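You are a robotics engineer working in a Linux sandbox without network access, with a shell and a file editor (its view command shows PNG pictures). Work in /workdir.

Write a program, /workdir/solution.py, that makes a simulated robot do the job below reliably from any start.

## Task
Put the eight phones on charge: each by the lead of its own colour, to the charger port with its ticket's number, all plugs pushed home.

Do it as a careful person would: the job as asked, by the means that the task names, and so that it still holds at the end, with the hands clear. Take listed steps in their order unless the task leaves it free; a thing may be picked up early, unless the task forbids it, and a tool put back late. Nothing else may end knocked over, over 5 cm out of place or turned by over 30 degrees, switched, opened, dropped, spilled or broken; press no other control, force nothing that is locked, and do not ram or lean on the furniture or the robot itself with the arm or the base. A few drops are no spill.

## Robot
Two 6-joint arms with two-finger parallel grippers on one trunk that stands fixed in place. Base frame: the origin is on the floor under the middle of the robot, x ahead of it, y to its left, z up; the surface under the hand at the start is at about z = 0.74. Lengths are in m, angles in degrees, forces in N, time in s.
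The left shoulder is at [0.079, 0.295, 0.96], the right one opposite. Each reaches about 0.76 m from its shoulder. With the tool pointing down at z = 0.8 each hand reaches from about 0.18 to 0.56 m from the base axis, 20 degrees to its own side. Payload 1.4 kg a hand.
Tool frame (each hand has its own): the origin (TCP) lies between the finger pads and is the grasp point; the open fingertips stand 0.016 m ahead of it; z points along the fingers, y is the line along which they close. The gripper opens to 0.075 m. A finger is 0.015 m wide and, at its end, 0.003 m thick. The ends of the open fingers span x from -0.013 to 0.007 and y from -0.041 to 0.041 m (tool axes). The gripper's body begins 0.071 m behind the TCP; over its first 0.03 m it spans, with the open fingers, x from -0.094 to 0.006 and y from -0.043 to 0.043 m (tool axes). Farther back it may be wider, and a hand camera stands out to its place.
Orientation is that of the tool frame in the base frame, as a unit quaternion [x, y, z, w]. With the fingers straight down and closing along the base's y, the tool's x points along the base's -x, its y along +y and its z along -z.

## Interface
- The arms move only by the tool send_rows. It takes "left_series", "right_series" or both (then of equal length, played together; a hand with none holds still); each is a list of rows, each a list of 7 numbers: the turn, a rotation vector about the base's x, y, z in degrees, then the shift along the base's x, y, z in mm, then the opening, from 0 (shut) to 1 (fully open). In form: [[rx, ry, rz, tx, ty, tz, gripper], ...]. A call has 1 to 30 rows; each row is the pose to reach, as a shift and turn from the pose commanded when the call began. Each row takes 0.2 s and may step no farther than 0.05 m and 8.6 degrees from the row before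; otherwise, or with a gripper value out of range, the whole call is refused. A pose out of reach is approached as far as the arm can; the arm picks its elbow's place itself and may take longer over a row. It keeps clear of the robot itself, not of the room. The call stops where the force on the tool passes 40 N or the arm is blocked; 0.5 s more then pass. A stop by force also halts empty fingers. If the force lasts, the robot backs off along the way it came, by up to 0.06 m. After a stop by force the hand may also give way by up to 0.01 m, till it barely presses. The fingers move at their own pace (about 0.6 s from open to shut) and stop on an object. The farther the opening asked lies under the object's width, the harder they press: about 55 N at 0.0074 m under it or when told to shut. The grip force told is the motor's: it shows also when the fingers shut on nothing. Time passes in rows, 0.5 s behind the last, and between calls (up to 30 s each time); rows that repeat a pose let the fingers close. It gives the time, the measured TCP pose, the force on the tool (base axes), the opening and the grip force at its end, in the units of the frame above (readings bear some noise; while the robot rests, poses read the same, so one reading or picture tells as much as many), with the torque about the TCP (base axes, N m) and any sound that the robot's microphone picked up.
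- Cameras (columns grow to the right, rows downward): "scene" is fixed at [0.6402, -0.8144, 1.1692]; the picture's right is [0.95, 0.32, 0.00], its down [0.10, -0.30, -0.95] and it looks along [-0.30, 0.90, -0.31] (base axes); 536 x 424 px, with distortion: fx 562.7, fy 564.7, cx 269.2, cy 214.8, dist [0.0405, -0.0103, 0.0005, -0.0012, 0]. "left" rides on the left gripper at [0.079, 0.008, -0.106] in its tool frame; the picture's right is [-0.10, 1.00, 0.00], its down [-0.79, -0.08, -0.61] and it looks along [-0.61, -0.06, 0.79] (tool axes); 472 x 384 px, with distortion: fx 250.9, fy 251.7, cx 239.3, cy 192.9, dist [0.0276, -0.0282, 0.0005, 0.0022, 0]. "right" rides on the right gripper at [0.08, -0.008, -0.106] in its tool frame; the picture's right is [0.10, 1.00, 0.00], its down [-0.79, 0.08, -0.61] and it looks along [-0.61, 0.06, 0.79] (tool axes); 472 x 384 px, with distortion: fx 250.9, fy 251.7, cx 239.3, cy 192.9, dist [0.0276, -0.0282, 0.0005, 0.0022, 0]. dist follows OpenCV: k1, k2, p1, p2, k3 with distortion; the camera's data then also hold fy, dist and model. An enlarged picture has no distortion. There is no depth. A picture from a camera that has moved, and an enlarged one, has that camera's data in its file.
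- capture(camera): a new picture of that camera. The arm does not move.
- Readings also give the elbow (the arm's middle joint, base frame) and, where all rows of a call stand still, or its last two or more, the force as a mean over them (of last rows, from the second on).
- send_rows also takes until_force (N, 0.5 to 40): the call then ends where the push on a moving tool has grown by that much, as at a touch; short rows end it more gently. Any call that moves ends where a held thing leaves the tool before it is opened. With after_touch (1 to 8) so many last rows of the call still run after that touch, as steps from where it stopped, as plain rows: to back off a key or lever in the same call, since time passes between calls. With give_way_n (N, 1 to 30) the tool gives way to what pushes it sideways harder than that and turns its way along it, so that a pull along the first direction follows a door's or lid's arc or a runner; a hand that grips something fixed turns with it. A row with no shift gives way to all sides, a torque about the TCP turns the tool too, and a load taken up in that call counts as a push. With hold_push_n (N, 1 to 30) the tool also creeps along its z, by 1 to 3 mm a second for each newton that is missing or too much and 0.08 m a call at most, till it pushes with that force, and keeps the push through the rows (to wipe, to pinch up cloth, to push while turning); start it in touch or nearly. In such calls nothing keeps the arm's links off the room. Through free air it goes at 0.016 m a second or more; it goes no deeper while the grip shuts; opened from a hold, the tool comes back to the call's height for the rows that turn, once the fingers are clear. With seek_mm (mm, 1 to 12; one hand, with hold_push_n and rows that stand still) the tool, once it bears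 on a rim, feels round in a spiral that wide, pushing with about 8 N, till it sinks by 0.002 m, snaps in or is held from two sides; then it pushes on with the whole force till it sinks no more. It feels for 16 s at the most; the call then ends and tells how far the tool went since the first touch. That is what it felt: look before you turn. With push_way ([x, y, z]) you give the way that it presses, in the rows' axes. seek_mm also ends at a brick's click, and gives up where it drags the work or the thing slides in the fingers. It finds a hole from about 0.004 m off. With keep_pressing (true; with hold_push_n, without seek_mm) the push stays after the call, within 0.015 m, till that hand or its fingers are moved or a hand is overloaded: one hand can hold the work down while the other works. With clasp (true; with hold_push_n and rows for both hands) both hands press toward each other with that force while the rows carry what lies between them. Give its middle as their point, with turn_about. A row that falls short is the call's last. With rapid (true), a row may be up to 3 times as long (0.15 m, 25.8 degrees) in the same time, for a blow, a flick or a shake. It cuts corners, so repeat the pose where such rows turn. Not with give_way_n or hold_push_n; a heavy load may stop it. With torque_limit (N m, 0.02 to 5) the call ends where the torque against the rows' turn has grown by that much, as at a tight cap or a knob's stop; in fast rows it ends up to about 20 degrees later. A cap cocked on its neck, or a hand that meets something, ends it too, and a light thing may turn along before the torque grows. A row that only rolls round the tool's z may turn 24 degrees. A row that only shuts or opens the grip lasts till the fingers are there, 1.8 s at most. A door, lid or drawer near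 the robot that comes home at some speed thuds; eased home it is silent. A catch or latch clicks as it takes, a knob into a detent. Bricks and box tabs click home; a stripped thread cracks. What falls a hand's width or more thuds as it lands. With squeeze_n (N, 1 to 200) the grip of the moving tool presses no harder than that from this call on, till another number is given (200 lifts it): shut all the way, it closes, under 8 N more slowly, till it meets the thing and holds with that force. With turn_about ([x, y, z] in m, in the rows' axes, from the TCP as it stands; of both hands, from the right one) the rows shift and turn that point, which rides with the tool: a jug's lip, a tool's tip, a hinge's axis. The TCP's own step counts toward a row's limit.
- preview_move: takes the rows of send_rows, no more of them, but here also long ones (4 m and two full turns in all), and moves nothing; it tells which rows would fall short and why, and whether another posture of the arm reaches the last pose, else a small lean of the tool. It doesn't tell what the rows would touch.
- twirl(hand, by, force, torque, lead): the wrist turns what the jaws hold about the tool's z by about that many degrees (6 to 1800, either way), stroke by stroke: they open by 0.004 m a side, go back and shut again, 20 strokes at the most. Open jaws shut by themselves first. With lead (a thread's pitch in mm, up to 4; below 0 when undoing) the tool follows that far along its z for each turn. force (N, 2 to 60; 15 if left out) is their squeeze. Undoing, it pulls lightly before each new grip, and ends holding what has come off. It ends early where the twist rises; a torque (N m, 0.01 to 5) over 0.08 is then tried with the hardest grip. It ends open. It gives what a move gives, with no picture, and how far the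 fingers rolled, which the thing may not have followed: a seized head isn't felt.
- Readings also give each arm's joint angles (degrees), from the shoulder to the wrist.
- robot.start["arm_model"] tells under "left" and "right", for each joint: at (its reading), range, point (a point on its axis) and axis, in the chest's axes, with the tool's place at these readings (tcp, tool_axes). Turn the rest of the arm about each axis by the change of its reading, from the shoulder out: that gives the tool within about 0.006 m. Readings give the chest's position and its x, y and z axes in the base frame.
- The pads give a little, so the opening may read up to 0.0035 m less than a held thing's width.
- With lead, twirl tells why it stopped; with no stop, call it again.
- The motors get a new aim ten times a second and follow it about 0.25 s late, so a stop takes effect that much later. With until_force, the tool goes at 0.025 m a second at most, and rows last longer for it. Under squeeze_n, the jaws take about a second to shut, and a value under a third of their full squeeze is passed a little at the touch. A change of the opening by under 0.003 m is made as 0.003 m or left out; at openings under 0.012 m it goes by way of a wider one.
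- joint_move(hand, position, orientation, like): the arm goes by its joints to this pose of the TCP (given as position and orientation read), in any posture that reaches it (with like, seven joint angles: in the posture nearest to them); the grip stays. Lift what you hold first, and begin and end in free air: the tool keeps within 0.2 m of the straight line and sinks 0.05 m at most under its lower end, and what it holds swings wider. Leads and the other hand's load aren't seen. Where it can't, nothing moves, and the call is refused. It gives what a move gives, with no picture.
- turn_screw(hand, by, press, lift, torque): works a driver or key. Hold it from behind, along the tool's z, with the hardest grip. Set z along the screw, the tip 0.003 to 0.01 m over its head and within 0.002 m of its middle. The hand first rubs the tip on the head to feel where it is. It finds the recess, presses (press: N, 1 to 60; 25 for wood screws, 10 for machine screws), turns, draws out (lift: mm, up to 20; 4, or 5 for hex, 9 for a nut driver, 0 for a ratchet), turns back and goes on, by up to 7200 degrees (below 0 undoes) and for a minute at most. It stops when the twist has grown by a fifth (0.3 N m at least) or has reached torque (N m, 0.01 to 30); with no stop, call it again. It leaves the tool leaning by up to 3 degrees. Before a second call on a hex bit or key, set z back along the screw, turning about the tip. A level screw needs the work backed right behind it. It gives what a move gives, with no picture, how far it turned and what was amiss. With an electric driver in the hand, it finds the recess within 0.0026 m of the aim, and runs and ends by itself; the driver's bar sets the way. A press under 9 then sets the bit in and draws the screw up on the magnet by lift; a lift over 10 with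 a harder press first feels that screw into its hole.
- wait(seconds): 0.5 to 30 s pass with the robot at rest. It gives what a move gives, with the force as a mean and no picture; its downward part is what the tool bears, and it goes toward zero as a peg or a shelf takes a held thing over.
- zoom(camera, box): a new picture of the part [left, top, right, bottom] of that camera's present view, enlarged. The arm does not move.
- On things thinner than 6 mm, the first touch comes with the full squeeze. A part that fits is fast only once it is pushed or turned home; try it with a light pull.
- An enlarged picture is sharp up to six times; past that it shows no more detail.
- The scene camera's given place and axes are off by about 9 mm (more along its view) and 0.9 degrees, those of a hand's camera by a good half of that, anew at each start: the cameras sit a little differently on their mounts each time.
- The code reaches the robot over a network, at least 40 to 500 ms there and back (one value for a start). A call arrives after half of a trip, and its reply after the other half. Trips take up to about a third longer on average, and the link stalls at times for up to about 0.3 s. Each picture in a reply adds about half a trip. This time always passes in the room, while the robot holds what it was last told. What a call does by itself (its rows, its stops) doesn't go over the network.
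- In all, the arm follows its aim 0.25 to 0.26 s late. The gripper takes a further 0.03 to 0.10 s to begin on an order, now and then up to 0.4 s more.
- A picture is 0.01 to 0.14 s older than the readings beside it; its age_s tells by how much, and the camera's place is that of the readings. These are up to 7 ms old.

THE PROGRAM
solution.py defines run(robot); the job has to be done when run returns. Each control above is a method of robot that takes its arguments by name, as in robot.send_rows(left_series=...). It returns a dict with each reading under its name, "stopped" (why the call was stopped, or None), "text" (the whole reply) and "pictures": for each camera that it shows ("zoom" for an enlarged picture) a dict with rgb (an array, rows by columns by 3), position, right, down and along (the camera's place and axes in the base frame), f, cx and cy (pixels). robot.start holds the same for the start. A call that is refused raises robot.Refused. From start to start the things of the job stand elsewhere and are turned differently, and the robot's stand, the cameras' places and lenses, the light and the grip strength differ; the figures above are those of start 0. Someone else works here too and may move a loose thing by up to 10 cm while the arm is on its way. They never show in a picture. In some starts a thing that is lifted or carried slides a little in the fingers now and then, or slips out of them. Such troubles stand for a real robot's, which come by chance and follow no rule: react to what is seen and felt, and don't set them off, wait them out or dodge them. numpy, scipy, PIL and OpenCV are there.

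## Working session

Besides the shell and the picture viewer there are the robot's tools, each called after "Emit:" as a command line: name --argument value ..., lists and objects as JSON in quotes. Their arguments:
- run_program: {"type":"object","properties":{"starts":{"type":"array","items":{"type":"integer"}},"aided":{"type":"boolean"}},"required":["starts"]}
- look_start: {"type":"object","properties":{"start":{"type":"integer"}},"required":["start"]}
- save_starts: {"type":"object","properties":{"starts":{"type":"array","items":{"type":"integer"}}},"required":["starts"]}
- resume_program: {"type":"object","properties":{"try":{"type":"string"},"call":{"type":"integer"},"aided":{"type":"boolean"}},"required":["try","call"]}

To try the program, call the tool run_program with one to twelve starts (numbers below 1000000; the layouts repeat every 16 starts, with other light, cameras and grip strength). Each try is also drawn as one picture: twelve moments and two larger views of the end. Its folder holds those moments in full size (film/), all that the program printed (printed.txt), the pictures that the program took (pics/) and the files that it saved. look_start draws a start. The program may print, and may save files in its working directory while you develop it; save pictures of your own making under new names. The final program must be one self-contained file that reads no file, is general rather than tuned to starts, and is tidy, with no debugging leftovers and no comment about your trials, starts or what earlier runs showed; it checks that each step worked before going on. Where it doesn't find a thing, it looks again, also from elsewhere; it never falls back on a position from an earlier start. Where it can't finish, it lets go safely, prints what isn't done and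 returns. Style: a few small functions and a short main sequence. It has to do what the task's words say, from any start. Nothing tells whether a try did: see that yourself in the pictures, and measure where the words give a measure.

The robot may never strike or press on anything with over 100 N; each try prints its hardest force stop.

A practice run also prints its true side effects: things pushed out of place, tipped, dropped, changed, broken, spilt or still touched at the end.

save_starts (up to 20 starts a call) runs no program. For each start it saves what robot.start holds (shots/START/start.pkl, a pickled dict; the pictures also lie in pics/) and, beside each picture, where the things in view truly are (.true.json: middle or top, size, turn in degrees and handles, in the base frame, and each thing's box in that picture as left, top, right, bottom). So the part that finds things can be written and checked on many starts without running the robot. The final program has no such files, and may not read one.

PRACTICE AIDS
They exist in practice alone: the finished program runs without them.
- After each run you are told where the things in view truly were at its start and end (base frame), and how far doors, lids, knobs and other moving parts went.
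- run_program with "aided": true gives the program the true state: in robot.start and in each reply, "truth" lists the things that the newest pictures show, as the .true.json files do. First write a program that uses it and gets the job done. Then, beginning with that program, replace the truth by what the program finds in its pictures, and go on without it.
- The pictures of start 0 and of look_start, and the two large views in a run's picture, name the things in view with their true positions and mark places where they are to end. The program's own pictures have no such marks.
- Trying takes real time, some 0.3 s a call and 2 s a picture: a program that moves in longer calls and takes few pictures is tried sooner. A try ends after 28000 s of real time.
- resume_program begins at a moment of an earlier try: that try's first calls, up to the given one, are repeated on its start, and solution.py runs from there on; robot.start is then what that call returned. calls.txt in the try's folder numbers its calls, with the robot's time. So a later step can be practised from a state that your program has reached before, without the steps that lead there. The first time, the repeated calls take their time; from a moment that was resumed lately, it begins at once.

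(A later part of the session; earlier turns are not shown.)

```bash
cd /workdir; ls; cat src/a_core.py
```

```text
ba.py
ba2.py
base.py
geo.py
kin.py
lm.py
m.py
mont.py
pics
runs
shots
solution.py
src
start0
t.py
v
"""Put eight phones on charge.

All places are in the rack's frame: the origin lies on the table under the middle of the charger's
front, x runs into the rack, y along it to the left, z up. Each hand camera finds its own place
from the ports and labels, and each arm learns from that how far its readings are off.
"""
import cv2
import numpy as np
from scipy.optimize import linear_sum_assignment
from scipy.spatial.transform import Rotation

X, Y, Z = np.eye(3)
DEG = np.pi / 180
TABLE = 0.74

# The rack, slot by slot from the left.
ROW = (3.5 - np.arange(8)) * 0.086
MARKS = {
    "port": np.array([[0.0, y, 0.019] for y in ROW]),
    "label": np.array([[0.0158, y, 0.0379] for y in ROW]),
    "socket": np.array([[0.0463, y - 0.02935, 0.0583] for y in ROW]),
}
TICKETS = np.array([[0.0877, y - 0.02935, 0.0643] for y in ROW])

# The rear corner of the fingertips, in the tool's frame.
TIP = np.array([0.006, 0.0, 0.016])
OPENING = 0.075


class Trouble(Exception):
    """A step didn't work."""


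# ---------------------------------------------------------------- geometry

def pose(turn=(0, 0, 0), shift=(0, 0, 0)):
    matrix = np.eye(4)
    matrix[:3, :3] = cv2.Rodrigues(np.array(turn, float))[0]
    matrix[:3, 3] = shift
    return matrix


def inverse(matrix):
    return np.linalg.inv(matrix)


def carry(matrix, points):
    return np.asarray(points) @ matrix[:3, :3].T + matrix[:3, 3]


def gap(start, goal):
    """The turn and the shift that lead from one pose to another, in the outer frame's axes."""
    turn = Rotation.from_matrix(goal[:3, :3] @ start[:3, :3].T).as_rotvec()
    return np.r_[turn, goal[:3, 3] - start[:3, 3]]


def shifted(matrix, shift):
    return pose(shift=shift) @ matrix


def hand_pose(tip, pitch, yaw=0.0):
    """The tool with its fingertips at a place, leaning forward from straight down by pitch."""
    return pose(Z * yaw, tip) @ pose(Y * (np.pi - pitch)) @ pose(shift=-TIP)


def refine(mean, cov, misfit, start=None, scales=(30, 10, 4, 2, 2)):
    """The likeliest state and its covariance, from a prior and misfits in units of their noise."""
    state = np.array(mean if start is None else start, float)
    prior = info = np.linalg.inv(cov)
    for scale in scales:
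        miss = misfit(state)
        slope = np.array([misfit(state + step) - miss for step in np.eye(len(state)) * 1e-6]).T * 1e6
        weight = 1 / (1 + (miss / scale) ** 2)
        info = prior + slope.T @ (weight[:, None] * slope)
        state -= np.linalg.solve(info, slope.T @ (weight * miss) + prior @ (state - mean))
    return state, np.linalg.inv(info)


def peak_offset(before, at, after):
    return (before - after) / (2 * np.minimum(before - 2 * at + after, -1e-9))


# ---------------------------------------------------------------- pictures

class View:
    """A picture, its lens, and the pose of its camera."""

    def __init__(self, picture, place):
        self.rgb = picture["rgb"].astype(np.float32)
        self.focal = np.array([picture["f"], picture.get("fy", picture["f"])], float)
        self.centre = np.array([picture["cx"], picture["cy"]]) - 0.5
        self.dist = np.array(picture.get("dist", np.zeros(5)), float)
        self.place = place

    def project(self, points, place=None):
        local = carry(inverse(self.place if place is None else place), points)
        x, y = np.moveaxis(local[..., :2] / np.maximum(local[..., 2:], 1e-3), -1, 0)
        k1, k2, p1, p2, k3 = self.dist
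        r2 = np.minimum(x * x + y * y, 2.0)
        grow = 1 + r2 * (k1 + r2 * (k2 + r2 * k3))
        u = x * grow + 2 * p1 * x * y + p2 * (r2 + 2 * x * x)
        v = y * grow + 2 * p2 * x * y + p1 * (r2 + 2 * y * y)
        return np.stack([u, v], -1) * self.focal + self.centre

    def holds(self, pixels, margin=0):
        size = np.array(self.rgb.shape[1::-1])
        return np.all((pixels >= margin) & (pixels <= size - 1 - margin), axis=-1)

    def pixel_size(self, point):
        return max(carry(inverse(self.place), point)[2], 1e-3) / self.focal[0]

    def sample(self, pixels, image=None):
        return cv2.remap(self.rgb if image is None else image, pixels.astype(np.float32), None,
                         cv2.INTER_LINEAR)

    def flatten(self, points, image=None):
        """What the picture shows at a grid of places."""
        return self.sample(self.project(points), image)


def grid(centre, across, up, columns, rows):
    """Places round a centre, so many steps to each side."""
    a, b = np.meshgrid(np.arange(-columns, columns + 1), np.arange(-rows, rows + 1))
    return centre + a[..., None] * across + b[..., None] * up


def mark_pattern(kind, step):
    """How a mark of the rack looks, the part of it that counts, and its upright direction."""
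    half, up = {"port": ((0.0105, 0.006), Z), "socket": ((0.0075, 0.0037), Z),
                "label": ((0.020, 0.0155), X)}[kind]
    spots = np.abs(grid(0, X * step, Y * step, int(half[0] / step), int(half[1] / step)))

    def box(width, height):
        inside = np.clip((np.array([width, height]) / 2 - spots[..., :2]) / step + 0.5, 0, 1)
        return inside.prod(-1).astype(np.float32)

    if kind == "port":
        return box(0.0152, 0.0072) - 1.15 * box(0.0136, 0.0056), box(1, 1), up
    if kind == "socket":
        return -box(0.0092, 0.0036), box(1, 1), up
    return box(0.029, 0.026), 1 - np.ceil(box(0.017, 0.024)), up


def mark_scores(view, kind, centre, reach):
    """Places within reach (across, up) of a centre, and how like a mark the picture is at each."""
    size = view.pixel_size(centre)
    step = max(size / 2, 0.0004 if kind == "label" else 0.00015, min(reach) / 60)
    pattern, mask, up = mark_pattern(kind, step)
    tall = step / np.linalg.norm(view.project(centre + up * step) - view.project(centre))
    pattern = cv2.GaussianBlur(pattern, (0, 0), 0.7 * size / step, sigmaY=min(0.7 * tall / step, 8))
    columns, rows = (np.array(reach) / step).astype(int) + 1
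    spots = grid(centre, Y * step, up * step, columns + pattern.shape[1] // 2, rows + pattern.shape[0] // 2)
    flat = view.flatten(spots)
    flat = flat.max(2) if kind == "socket" else flat.mean(2)
    scores = cv2.matchTemplate(flat, pattern, cv2.TM_CCOEFF_NORMED, mask=mask)
    scores[~(np.abs(scores) <= 1)] = 0
    return grid(centre, Y * step, up * step, columns, rows), scores


def find_mark(view, kind, centre, reach):
    """The pixel of a mark that should lie within reach of a place, or None."""
    if not view.holds(view.project(centre), 4) or view.pixel_size(centre) * view.focal[0] < 0.05:
        return None
    spots, scores = mark_scores(view, kind, centre, (reach, reach))
    i, j = np.unravel_index(scores.argmax(), scores.shape)
    if scores[i, j] < 0.84 or not (0 < i < len(scores) - 1 and 0 < j < len(scores[0]) - 1):
        return None
    return view.project(spots[i, j] + (spots[i, j + 1] - spots[i, j]) * peak_offset(*scores[i, j - 1:j + 2])
                        + (spots[i + 1, j] - spots[i, j]) * peak_offset(*scores[i - 1:i + 2, j]))


def find_label_row(view):
    """The charger's labels, by slot, as the places where an uncalibrated view puts them."""
    ahead = view.place[:3, 3] * [1, 1, 0] + [0.32, 0, MARKS["label"][0, 2]]
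    spots, scores = mark_scores(view, "label", ahead, (0.55, 0.16))
    found = spots[(scores > 0.7) & (scores == cv2.dilate(scores, np.ones((11, 11))))]
    best = {}
    for first in found:
        for last in found:
            span = first - last
            if not (0.85 < span[1] / (ROW[0] - ROW[-1]) < 1.2 and abs(span[0]) < 0.4 * span[1]):
                continue
            apart = np.linalg.norm(np.linspace(first, last, 8)[:, None] - found, axis=2)
            row = {slot: found[d.argmin()] for slot, d in enumerate(apart) if d.min() < 0.022}
            if len(row) > len(best):
                best = row
    return best if len(best) >= 7 else None


def find_fingertip(view, pixel, reach):
    """The end of a dark finger near a pixel, against the mat. Fingers point up the picture."""
    red, green, blue = np.moveaxis(cv2.GaussianBlur(view.rgb, (0, 0), 1.0), -1, 0)
    mat = np.median(green[:int(pixel[1])])
    spread = np.maximum(np.maximum(red, green), blue) - np.minimum(np.minimum(red, green), blue)
    dark = (green < 0.78 * mat) & (green - (red + blue) / 2 < 0.07 * green) & (spread < 0.3 * green)
    count, parts = cv2.connectedComponents(cv2.morphologyEx(dark.astype(np.uint8), cv2.MORPH_OPEN, np.ones((3, 3))))
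    columns = np.abs(np.arange(dark.shape[1]) - pixel[0]) < 2 * reach
    rows, cols = np.nonzero(parts == np.bincount(parts[-1, columns], minlength=2)[1:].argmax() + 1)
    if not len(rows) or abs(rows.min() - pixel[1]) > reach:
        return None
    end = rows <= rows.min() + 2
    return np.array([cols[end].mean(), rows[end].mean() - 1.5])


# ---------------------------------------------------------------- the arms

class Arm:
    """One arm, with a running estimate of how its true pose differs from its readings."""

    JOINTS = [0, 1, 3, 4, 5, 6]
    # The estimate: joint offsets, sag under gravity, the camera's mount, the rack's place, play.
    OFFSET, SAG, MOUNT, RACK, PLAY = slice(0, 6), slice(6, 9), slice(9, 15), slice(15, 19), slice(19, 25)
    PLAY_SIZE = np.r_[[0.25 * DEG] * 3, [0.001] * 3]
    DOUBT = np.r_[[1.5 * DEG, 1.5 * DEG, 2 * DEG, 2.5 * DEG, 2 * DEG, 2 * DEG], [0.04, 0.06, 0.1],
                  [0.7 * DEG] * 3, [0.005, 0.005, 0.009], [8 * DEG, 0.05, 0.05, 0.004], PLAY_SIZE]

    def __init__(self, robot, side):
        self.robot, self.side, self.sign = robot, side, 1 if side == "left" else -1
        start, model = robot.start, robot.start["arm_model"][side]
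        self.axes = np.array(model["axis"])[self.JOINTS]
        self.axes /= np.linalg.norm(self.axes, axis=1, keepdims=True)
        self.points = np.array(model["point"])[self.JOINTS]
        self.home = np.array(model["at"])[self.JOINTS] * DEG
        self.limits = np.array(model["range"])[self.JOINTS] * DEG
        self.chest = pose(shift=start["chest position"])
        self.tool = pose(Rotation.from_matrix(np.array(model["tool_axes"]).T).as_rotvec(), model["tcp"])
        self.lens = start["pictures"][side]
        turn = Rotation.from_matrix(np.array([self.lens[k] for k in ("right", "down", "along")]).T)
        self.mount = inverse(self.chest @ self.tool) @ pose(turn.as_rotvec(), self.lens["position"])
        self.state, self.cov = np.zeros(25), np.diag(self.DOUBT ** 2)
        self.state[self.RACK] = [0, 0.52, 0.1, TABLE]
        self.joints, self.reply, self.opening = self.home, start, OPENING

    def chain(self, joints):
        """The tool's pose in the base frame, and each joint's axis and a point on it."""
        link, axes, points = self.chest, [], []
        for axis, point, angle in zip(self.axes, self.points, joints - self.home):
            axes.append(link[:3, :3] @ axis)
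            points.append(carry(link, point))
            turn = pose(axis * angle)
            turn[:3, 3] = point - turn[:3, :3] @ point
            link = link @ turn
        return link @ self.tool, np.array(axes), np.array(points)

    def levers(self, joints):
        tool, axes, points = self.chain(joints)
        weight = (tool[:3, 3] + points[5]) / 2
        return (np.cross(weight - points[1:4], -Z) * axes[1:4]).sum(1) - [0.35, 0.25, 0.0]

    def base(self, state=None):
        """The robot's base frame, seen from the rack."""
        rack = (self.state if state is None else state)[self.RACK]
        return inverse(pose(Z * rack[0], rack[1:]))

    def true_pose(self, joints=None, state=None, levers=None):
        joints = self.joints if joints is None else joints
        state = self.state if state is None else state
        levers = self.levers(joints) if levers is None else levers
        bent = joints + state[self.OFFSET] + np.r_[0, state[self.SAG] * levers, 0, 0]
        return self.base(state) @ self.chain(bent)[0] @ pose(*state[self.PLAY].reshape(2, 3))

    def camera_on_tool(self, state=None):
        return self.mount @ pose(*(self.state if state is None else state)[self.MOUNT].reshape(2, 3))

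    def camera(self):
        return self.true_pose() @ self.camera_on_tool()

    def solve(self, goal):
        """The joint readings at which the tool truly has a pose, or None if it is out of reach."""
        joints = np.array([0, 30, 100, 30, 90, 0]) * DEG
        for _ in range(30):
            miss = gap(self.true_pose(joints), goal)
            if np.abs(miss).max() < 2e-5:
                inside = (joints > self.limits[:, 0] + 3 * DEG) & (joints < self.limits[:, 1] - 3 * DEG)
                return joints if inside.all() and joints[2] > 28 * DEG else None
            tool, axes, points = self.chain(joints)
            turn = self.base()[:3, :3].T
            slope = np.hstack([axes @ turn, np.cross(axes, tool[:3, 3] - points) @ turn]).T
            step = np.linalg.solve(slope.T @ slope + 1e-6 * np.eye(6), slope.T @ miss)
            joints = joints + step / max(1, np.abs(step).max() / 0.4)
        return None

    def note(self, reply):
        """Take in new readings. The farther the arm went, the less is known of its play."""
        joints = np.array(reply[self.side + "_joint angles"])[self.JOINTS] * DEG
        keep = np.ones(25)
        keep[self.PLAY] = 0.85 * np.exp(-np.abs(joints - self.joints).max() / (25 * DEG))
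        self.state = self.state * keep
        self.cov = self.cov * np.outer(keep, keep) + np.diag((1 - keep ** 2) * self.DOUBT ** 2)
        self.joints, self.reply = joints, reply
        return reply

    def reading(self, name):
        return np.array(self.reply[f"{self.side}_{name}"])

    def send(self, steps, **options):
        """Play turns and shifts (base axes, from the pose now commanded) as rows."""
        rows = [[*(step[:3] / DEG), *(step[3:] * 1000), self.opening / OPENING] for step in steps]
        rows = [[round(float(value), 4) for value in row] for row in rows]
        return self.note(self.robot.send_rows(**{self.side + "_series": rows}, **options))

    def move(self, *goals, speed=0.035, rest=0, **options):
        """Go through true poses in straight lines."""
        start, steps = self.chain(self.joints)[0], [np.zeros(6)]
        for goal in goals:
            joints = self.solve(goal)
            if joints is None:
                raise Trouble("out of reach")
            step = gap(start, self.chain(joints)[0])
            way = step - steps[-1]
            count = max(np.linalg.norm(way[:3]) / (7.5 * DEG), np.linalg.norm(way[3:]) / speed)
            steps.extend(np.linspace(steps[-1], step, int(count) + 2)[1:])
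        steps = steps[1:] + steps[-1:] * rest
        if len(steps) > 30:
            self.send(steps[:20], **options)
            return self.move(goals[-1], speed=speed, rest=rest, **options)
        return self.send(steps, **options)

    def set_opening(self, width, **options):
        self.opening = width
        return self.send([np.zeros(6)], **options)

    def learn(self, view, points, pixels, noise):
        """Correct the estimate so that known places fall on their pixels."""
        levers = self.levers(self.joints)

        def misfit(state):
            place = self.true_pose(state=state, levers=levers) @ self.camera_on_tool(state)
            return (view.project(points, place) - pixels).ravel() / noise
        return refine(self.state, self.cov, misfit)

    def locate(self, view):
        """Find the camera's place from the marks in its picture. Gives how many it found."""
        settled, found = (self.state, self.cov), []
        for reach, kinds in ((0.012, ["label"]), (0.005, MARKS), (0.002, MARKS)):
            marks = [(point, find_mark(view, kind, point, reach)) for kind in kinds for point in MARKS[kind]]
            found = [(point, pixel) for point, pixel in marks if pixel is not None]
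            if found:
                self.state, self.cov = settled
                self.state, self.cov = self.learn(view, *map(np.array, zip(*found)), 0.2)
                view.place = self.camera()
        return len(found)

    def look(self):
        view = View(self.robot.capture(camera=self.side)["pictures"][self.side], self.camera())
        view.marks = self.locate(view)
        return view

    def zoom(self, point, times):
        """An enlarged picture round a place."""
        view = View(self.lens, self.camera())
        size = np.array(view.rgb.shape[1::-1])
        corner = np.clip(view.project(point) - size / times / 2, 0, size - size / times)
        box = [int(value) for value in (*corner, *(corner + size / times))]
        return View(self.robot.zoom(camera=self.side, box=box)["pictures"]["zoom"], view.place)

    def find_rack(self):
        """Look along the whole charger, from several places if need be."""
        for x, y in ((0.33, 0.1), (0.30, 0.18), (0.30, 0.02), (0.26, 0.1), (0.26, 0.24), (0.26, -0.06)):
            goal = self.base() @ hand_pose([x, y, 0.93], 35 * DEG)
            if self.solve(goal) is None:
                continue
            self.move(goal, rest=1)
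            view = View(self.robot.capture(camera=self.side)["pictures"][self.side], self.camera())
            row = find_label_row(view)
            if row is None:
                continue
            before = self.state.copy(), self.cov
            pixels = view.project(np.array(list(row.values())))
            self.state[self.RACK][1:3] += (row[0] + row[7])[:2] / 2 - [MARKS["label"][0, 0], 0]
            guess = self.state.copy()
            self.state = self.learn(view, MARKS["label"][list(row)], pixels, 0.5)[0]
            view.place, self.state = self.camera(), guess
            if self.locate(view) >= 8:
                return view
            self.state, self.cov = before
        raise Trouble("the charger wasn't found")

    def find_fingers(self):
        """Find how the camera sits on the hand from where it sees the open fingertips."""
        corners = TIP + np.outer([-1, 1], Y) * (self.reading("width") / 2 + 0.001)
        view = self.zoom(carry(self.true_pose(), TIP), 2.2)
        expected = view.project(corners, self.camera_on_tool())
        pixels = [find_fingertip(view, pixel, 70) for pixel in expected]
        if any(pixel is None for pixel in pixels):
            return False

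        def misfit(state):
            return (view.project(corners, self.camera_on_tool(state)) - pixels).ravel() / 0.8
        state, cov = refine(self.state, self.cov, misfit, scales=(1e3,) * 3)
        if np.abs(misfit(state)).max() > 3 or np.abs(state[self.MOUNT][3:]).max() > 0.03:
            return False
        self.state, self.cov = state, cov
        return True
```

```bash
cd /workdir; cat src/dbg.py src/x1.py; cat m.py; cat kin.py | head -80
```

```text
# ---- development only
import pickle, time
LOG = []
class Spy:
    def __init__(s, robot):
        s.r = robot; s.start = robot.start; s.Refused = robot.Refused; s.n = 0; s.arms = []; s.truth = None; s.tag = ''; s.t = 0
    def __getattr__(s, name):
        def call(**kw):
            o = getattr(s.r, name)(**kw); s.n += 1
            if o.get('truth'): s.truth = o['truth']
            s.t = o.get('time_s', s.t)
            if name in ('capture', 'zoom'):
                a = [a for a in s.arms if a.side == kw['camera']]
                p = dict(list(o['pictures'].values())[0], n=s.n, tag=s.tag, side=kw['camera'], box=kw.get('box'), truth=o.get('truth'))
                if a: p.update(place=a[0].camera(), tool=a[0].true_pose(), state=a[0].state.copy(), cov=a[0].cov.astype(np.float32), joints=a[0].joints, base=a[0].base(), width=a[0].opening)
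                p['rgb'] = cv2.imencode('.png', p['rgb'])[1]
                LOG.append(p)
            else:
                extra = [l for l in o['text'].split('\n') if not l.startswith(('left_', 'right_', 'chest', 'time_s', 'left joints', 'right joints', 'stops so far'))]
                if extra: print('   [%d]' % s.n, extra)
            return o
        return call
def dump(): pickle.dump(LOG, open('log.pkl', 'wb'))
def mm(v): return np.round(np.array(v) * 1000, 1).tolist()
def dg(v): return np.round(np.array(v) / DEG, 1).tolist()
def sixv(v): return f'{dg(v[:3])} {mm(v[3:])}'
def run(robot):
    robot=Spy(robot); arms=[Arm(robot,s) for s in('left','right')]; robot.arms=arms
    try:
        for a in arms: a.move(a.base()@hand_pose([0.30,0.1+a.sign*0.33,0.93],20*DEG))
        for a in arms:
            robot.tag='rack';t0=time.process_time(); v=a.find_rack(); print(a.side,'rack',a.state[a.RACK],time.process_time()-t0)
            a.move(hand_pose([-0.17,a.sign*0.08,0.07],10*DEG),rest=1)
            robot.tag='fingers'; print('fingers',a.find_fingers(),sixv(a.state[a.MOUNT]))
            robot.tag='cal'
            for p,pitch,yaw in (([-0.17,0.08,0.07],10,0),([-0.05,0.04,0.08],30,0),([-0.12,0.13,0.13],10,0),([-0.05,0.2,0.08],30,0),([-0.1,0.28,0.06],30,-30),([-0.12,0.2,0.05],30,30)):
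                g=hand_pose(np.array(p)*[1,a.sign,1],pitch*DEG,yaw*DEG*a.sign)
                if a.solve(g) is None: print('unreachable',p); continue
                a.move(g,rest=1); T=a.true_pose(); t0=time.process_time(); v=a.look()
                print(p,'marks',v.marks,'move err',sixv(gap(g,T)),'pred err',sixv(gap(T,a.true_pose())),round(time.process_time()-t0,2))
            print(dg(a.state[:6]),a.state[6:9].round(3),sixv(a.state[a.MOUNT]),a.state[a.RACK].round(4))
            a.move(a.base()@hand_pose([0.30,0.1+a.sign*0.33,0.93],20*DEG))
    finally: dump()
import sys,cv2,numpy as np
# usage: m.py out cols scale rot files...
out,cols,sc,rot=sys.argv[1],int(sys.argv[2]),float(sys.argv[3]),int(sys.argv[4])
ims=[]
for f in sys.argv[5:]:
    im=cv2.imread(f)
    if rot: im=im[::-1,::-1].copy()
    if sc!=1: im=cv2.resize(im,None,fx=sc,fy=sc,interpolation=cv2.INTER_CUBIC if sc>1 else cv2.INTER_AREA)
    cv2.putText(im,f.split('/')[-1][:-4],(5,15),0,0.5,(0,255,255),1); ims.append(im)
H=max(i.shape[0] for i in ims);W=max(i.shape[1] for i in ims)
ims=[cv2.copyMakeBorder(i,0,H-i.shape[0],0,W-i.shape[1],0) for i in ims]
while len(ims)%cols: ims.append(ims[0]*0)
cv2.imwrite(out,np.vstack([np.hstack(ims[i:i+cols]) for i in range(0,len(ims),cols)]))
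from geo import *
J=[0,1,3,4,5,6]
def fk(am,q):
    R=np.eye(3);t=np.array([0,0,.96]);ax=[];pt=[]
    for j,qq in zip(J,q):
        a=np.array(am['axis'][j],float);a/=np.linalg.norm(a);p=np.array(am['point'][j])
        ax.append(R@a);pt.append(R@p+t)
        Rj=Rot.from_rotvec(a*np.radians(qq-am['at'][j])).as_matrix()
        t=t+R@(p-Rj@p);R=R@Rj
    return R@np.array(am['tcp'])+t,R@Rot.from_matrix(np.array(am['tool_axes']).T).as_matrix(),np.array(ax),np.array(pt)
```

```bash
cd /workdir; python3 -c "
import pickle,numpy as np
for s in (0,13):
    st=pickle.load(open(f'shots/{s}/start.pkl','rb'))
    for side in ('left','right'):
        m=st['arm_model'][side]
        print(side)
        for k in m: print(' ',k,np.round(m[k],4).tolist())
    print(st['chest position'])
"; cat runs/006_start13/printed.txt; ls runs/006_start13/pics | head -50
```

```text
left
  at [15.12, 11.84, 0.0, 93.93, 73.9, 90.2, 14.98]
  range [[-148.0, 173.0], [-88.0, 118.0], [0.0, 0.0], [2.0, 175.0], [-88.0, 88.0], [2.0, 178.0], [-118.0, 118.0]]
  point [[0.06, 0.3, -0.0409], [0.0793, 0.2948, 0.0], [0.0793, 0.2948, 0.0], [0.1316, 0.2806, 0.2584], [0.3749, 0.2149, 0.2496], [0.4135, 0.2045, 0.1758], [0.3756, 0.2149, 0.1403]]
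  axis [[0.0, 0.0, -1.0], [0.2608, 0.9654, 0.0], [0.0, 0.0, 0.0], [0.2608, 0.9654, 0.0], [0.2608, 0.9654, 0.0], [0.9654, -0.2608, 0.0058], [-0.0065, -0.0018, 1.0]]
left rack [-0.05792305  0.45851688  0.06628906  0.74042337] 0.447077917
fingers False [0.1, -0.0, -0.0] [-0.1, -0.5, 1.6]
[-0.17, 0.08, 0.07] marks 8 move err [-0.1, -0.1, -0.2] [0.4, 0.1, -0.0] pred err [1.1, 0.9, 0.2] [-6.0, -1.1, -2.5] 0.25
[-0.05, 0.04, 0.08] marks 12 move err [0.0, 0.4, 0.2] [0.5, 0.1, 0.6] pred err [-0.8, 0.2, -0.3] [10.3, -4.8, 10.4] 0.21
[-0.12, 0.13, 0.13] marks 9 move err [0.0, -0.3, -0.6] [-0.5, 1.7, 1.1] pred err [-0.2, 0.1, 0.3] [0.8, -0.8, -1.3] 0.23
[-0.05, 0.2, 0.08] marks 10 move err [-0.0, 0.1, 0.1] [-0.3, 2.7, 1.1] pred err [-0.1, 0.3, 0.2] [-0.3, 0.6, -0.3] 0.22
[-0.1, 0.28, 0.06] marks 6 move err [0.1, -0.3, -0.2] [-1.5, -3.8, -2.7] pred err [-0.0, 0.3, 0.0] [-3.0, -1.3, -0.5] 0.24
[-0.12, 0.2, 0.05] marks 8 move err [0.0, -0.3, -0.4] [0.4, 0.5, 1.9] pred err [-0.2, -0.3, 0.1] [-3.3, 0.4, 1.0] 0.19
[0.2, 1.9, -2.7, 4.1, -0.2, 3.1] [-0.012 -0.051 -0.068] [-0.2, 0.4, -0.3] [2.2, -5.7, 13.5] [-0.0174  0.4675  0.0735  0.7382]
right rack [0.01151201 0.48524593 0.09068008 0.7396609 ] 0.40227425799999983
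fingers False [-0.0, -0.0, -0.1] [0.1, 0.5, -0.6]
[-0.17, 0.08, 0.07] marks 10 move err [-0.1, 0.1, 0.1] [0.8, -0.5, -1.1] pred err [0.2, -0.3, -0.1] [7.6, -4.8, -10.9] 0.23
[-0.05, 0.04, 0.08] marks 14 move err [0.5, 0.3, -0.1] [-1.0, 3.6, -0.2] pred err [0.8, 0.4, 0.8] [3.7, 8.0, 5.4] 0.23
[-0.12, 0.13, 0.13] marks 12 move err [-0.3, -0.4, 0.1] [0.3, -0.6, 0.9] pred err [-0.0, -0.1, -0.3] [-0.8, -2.9, 3.9] 0.22
[-0.05, 0.2, 0.08] marks 13 move err [-0.1, 0.4, 0.4] [-0.5, 0.6, -1.2] pred err [-0.2, 0.0, -0.1] [5.2, -7.3, 0.4] 0.22
[-0.1, 0.28, 0.06] marks 8 move err [-0.1, -0.4, -0.3] [-2.6, 0.3, 1.7] pred err [0.2, 0.4, -0.2] [3.1, -7.5, -2.8] 0.24
[-0.12, 0.2, 0.05] marks 9 move err [0.1, -0.2, 0.6] [2.6, 1.6, 0.9] pred err [0.5, -0.3, -0.1] [-4.4, -2.8, 1.5] 0.18
[-7.4, 3.1, -3.7, 0.6, -0.0, -0.4] [-0.002 -0.131 -0.041] [-0.1, -0.4, -0.2] [4.6, -3.5, -6.3] [-0.1209  0.5319  0.0545  0.7341]
000_left.json
000_left.png
000_right.json
000_right.png
000_scene.json
000_scene.png
005_left.json
005_left.png
007_left.json
007_left.png
010_left.json
010_left.png
012_left.json
012_left.png
015_zoom.json
015_zoom.png
017_left.json
017_left.png
019_left.json
019_left.png
022_left.json
022_left.png
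024_left.json
024_left.png
027_left.json
027_left.png
029_left.json
029_left.png
033_right.json
033_right.png
036_right.json
036_right.png
038_right.json
038_right.png
041_zoom.json
041_zoom.png
043_right.json
043_right.png
045_right.json
045_right.png
048_right.json
048_right.png
050_right.json
050_right.png
053_right.json
053_right.png
055_right.json
055_right.pngTraceback (most recent call last):
  File "<string>", line 8, in <module>
    for k in m: print(' ',k,np.round(m[k],4).tolist())
                            ~~~~~~~~^^^^^^^^
    return _wrapfunc(a, 'round', decimals=decimals, out=out)
    return _wrapit(obj, method, *args, **kwds)
    result = getattr(arr, method)(*args, **kwds)
numpy._core._exceptions._UFuncOutputCastingError: Cannot cast ufunc 'multiply' output from dtype('float64') to dtype('bool') with casting rule 'same_kind'
```

```bash
cd /workdir; python3 -c "
import pickle,numpy as np
for s in (0,13):
    st=pickle.load(open(f'shots/{s}/start.pkl','rb'))
    for side in ('left','right'):
        m=st['arm_model'][side]
        print(side)
        for k in m: print(' ',k,m[k])
    print(st['chest position'])
"; python3 m.py v/a.png 3 1 1 runs/006_start13/pics/015_zoom.png runs/006_start13/pics/041_zoom.png runs/006_start13/pics/043_right.png runs/006_start9/pics/0[0-2]*_zoom.png runs/006_start13/pics/053_right.png runs/006_start13/pics/038_right.png
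```

```text
left
  at [15.12, 11.84, 0.0, 93.93, 73.9, 90.2, 14.98]
  range [[-148.0, 173.0], [-88.0, 118.0], [0.0, 0.0], [2.0, 175.0], [-88.0, 88.0], [2.0, 178.0], [-118.0, 118.0]]
  point [[0.06, 0.3, -0.0409], [0.0793, 0.2948, 0.0], [0.0793, 0.2948, 0.0], [0.1316, 0.2806, 0.2584], [0.3749, 0.2149, 0.2496], [0.4135, 0.2045, 0.1758], [0.3756, 0.2149, 0.1403]]
  axis [[0.0, 0.0, -1.0], [0.2608, 0.9654, 0.0], [0.0, 0.0, 0.0], [0.2608, 0.9654, 0.0], [0.2608, 0.9654, 0.0], [0.9654, -0.2608, 0.0058], [-0.0065, -0.0018, 1.0]]
  slides [False, False, False, False, False, False, False]
  tcp [0.3325, 0.2152, 0.009]
  tool_axes [[-1.0, 0.0023, -0.0065], [0.0023, 1.0, 0.0018], [0.0065, 0.0018, -1.0]]
right
  at [-23.17, 5.51, 0.0, 101.69, 72.47, 90.49, -23.02]
  range [[-148.0, 173.0], [-88.0, 118.0], [0.0, 0.0], [2.0, 175.0], [-88.0, 88.0], [2.0, 178.0], [-118.0, 118.0]]
  point [[0.06, -0.3, -0.0409], [0.0784, -0.3078, 0.0], [0.0784, -0.3078, 0.0], [0.1017, -0.3178, 0.2628], [0.3332, -0.4169, 0.2477], [0.3699, -0.4326, 0.1739], [0.3336, -0.4174, 0.1384]]
  axis [[0.0, 0.0, 1.0], [0.3934, 0.9194, 0.0], [0.0, 0.0, 0.0], [0.3934, 0.9194, 0.0], [0.3934, 0.9194, 0.0], [-0.9194, 0.3934, -0.0059], [0.0021, -0.0102, -0.9999]]
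  slides [False, False, False, False, False, False, False]
  tcp [0.2899, -0.4187, 0.0073]
  tool_axes [[-1.0, 0.0025, -0.0021], [0.0025, 0.9999, -0.0102], [0.0021, -0.0102, -0.9999]]
[-0.0002, 0.0001, 0.9598]
left
  at [19.13, 17.67, 0.0, 86.54, 75.59, 89.69, 18.99]
  range [[-148.0, 173.0], [-88.0, 118.0], [0.0, 0.0], [2.0, 175.0], [-88.0, 88.0], [2.0, 178.0], [-118.0, 118.0]]
  point [[0.06, 0.3, -0.0409], [0.0789, 0.2934, 0.0], [0.0789, 0.2934, 0.0], [0.1546, 0.2672, 0.2515], [0.3929, 0.1845, 0.2495], [0.4305, 0.1715, 0.1757], [0.3932, 0.1842, 0.1402]]
  axis [[0.0, 0.0, -1.0], [0.3277, 0.9448, 0.0], [0.0, 0.0, 0.0], [0.3277, 0.9448, 0.0], [0.3277, 0.9448, 0.0], [0.9448, -0.3277, 0.0034], [-0.0014, 0.0062, 1.0]]
  slides [False, False, False, False, False, False, False]
  tcp [0.3494, 0.1835, 0.0092]
  tool_axes [[-1.0, 0.0025, -0.0014], [0.0026, 1.0, -0.0062], [0.0014, -0.0062, -1.0]]
right
  at [34.05, 21.07, 0.0, 81.91, 76.79, 89.7, 33.95]
  range [[-148.0, 173.0], [-88.0, 118.0], [0.0, 0.0], [2.0, 175.0], [-88.0, 88.0], [2.0, 178.0], [-118.0, 118.0]]
  point [[0.06, -0.3, -0.0409], [0.0766, -0.2888, 0.0], [0.0766, -0.2888, 0.0], [0.1552, -0.2356, 0.2463], [0.3642, -0.0944, 0.2498], [0.3972, -0.0722, 0.176], [0.3645, -0.0941, 0.1405]]
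  axis [[0.0, 0.0, 1.0], [-0.5598, 0.8286, 0.0], [0.0, 0.0, 0.0], [-0.5598, 0.8286, 0.0], [-0.5598, 0.8286, 0.0], [-0.8286, -0.5598, -0.0041], [0.0005, 0.0067, -1.0]]
  slides [False, False, False, False, False, False, False]
  tcp [0.3205, -0.0933, 0.0095]
  tool_axes [[-1.0, -0.0017, -0.0005], [-0.0017, 1.0, 0.0067], [0.0005, 0.0067, -1.0]]
[0.0001, -0.0001, 0.96]
```

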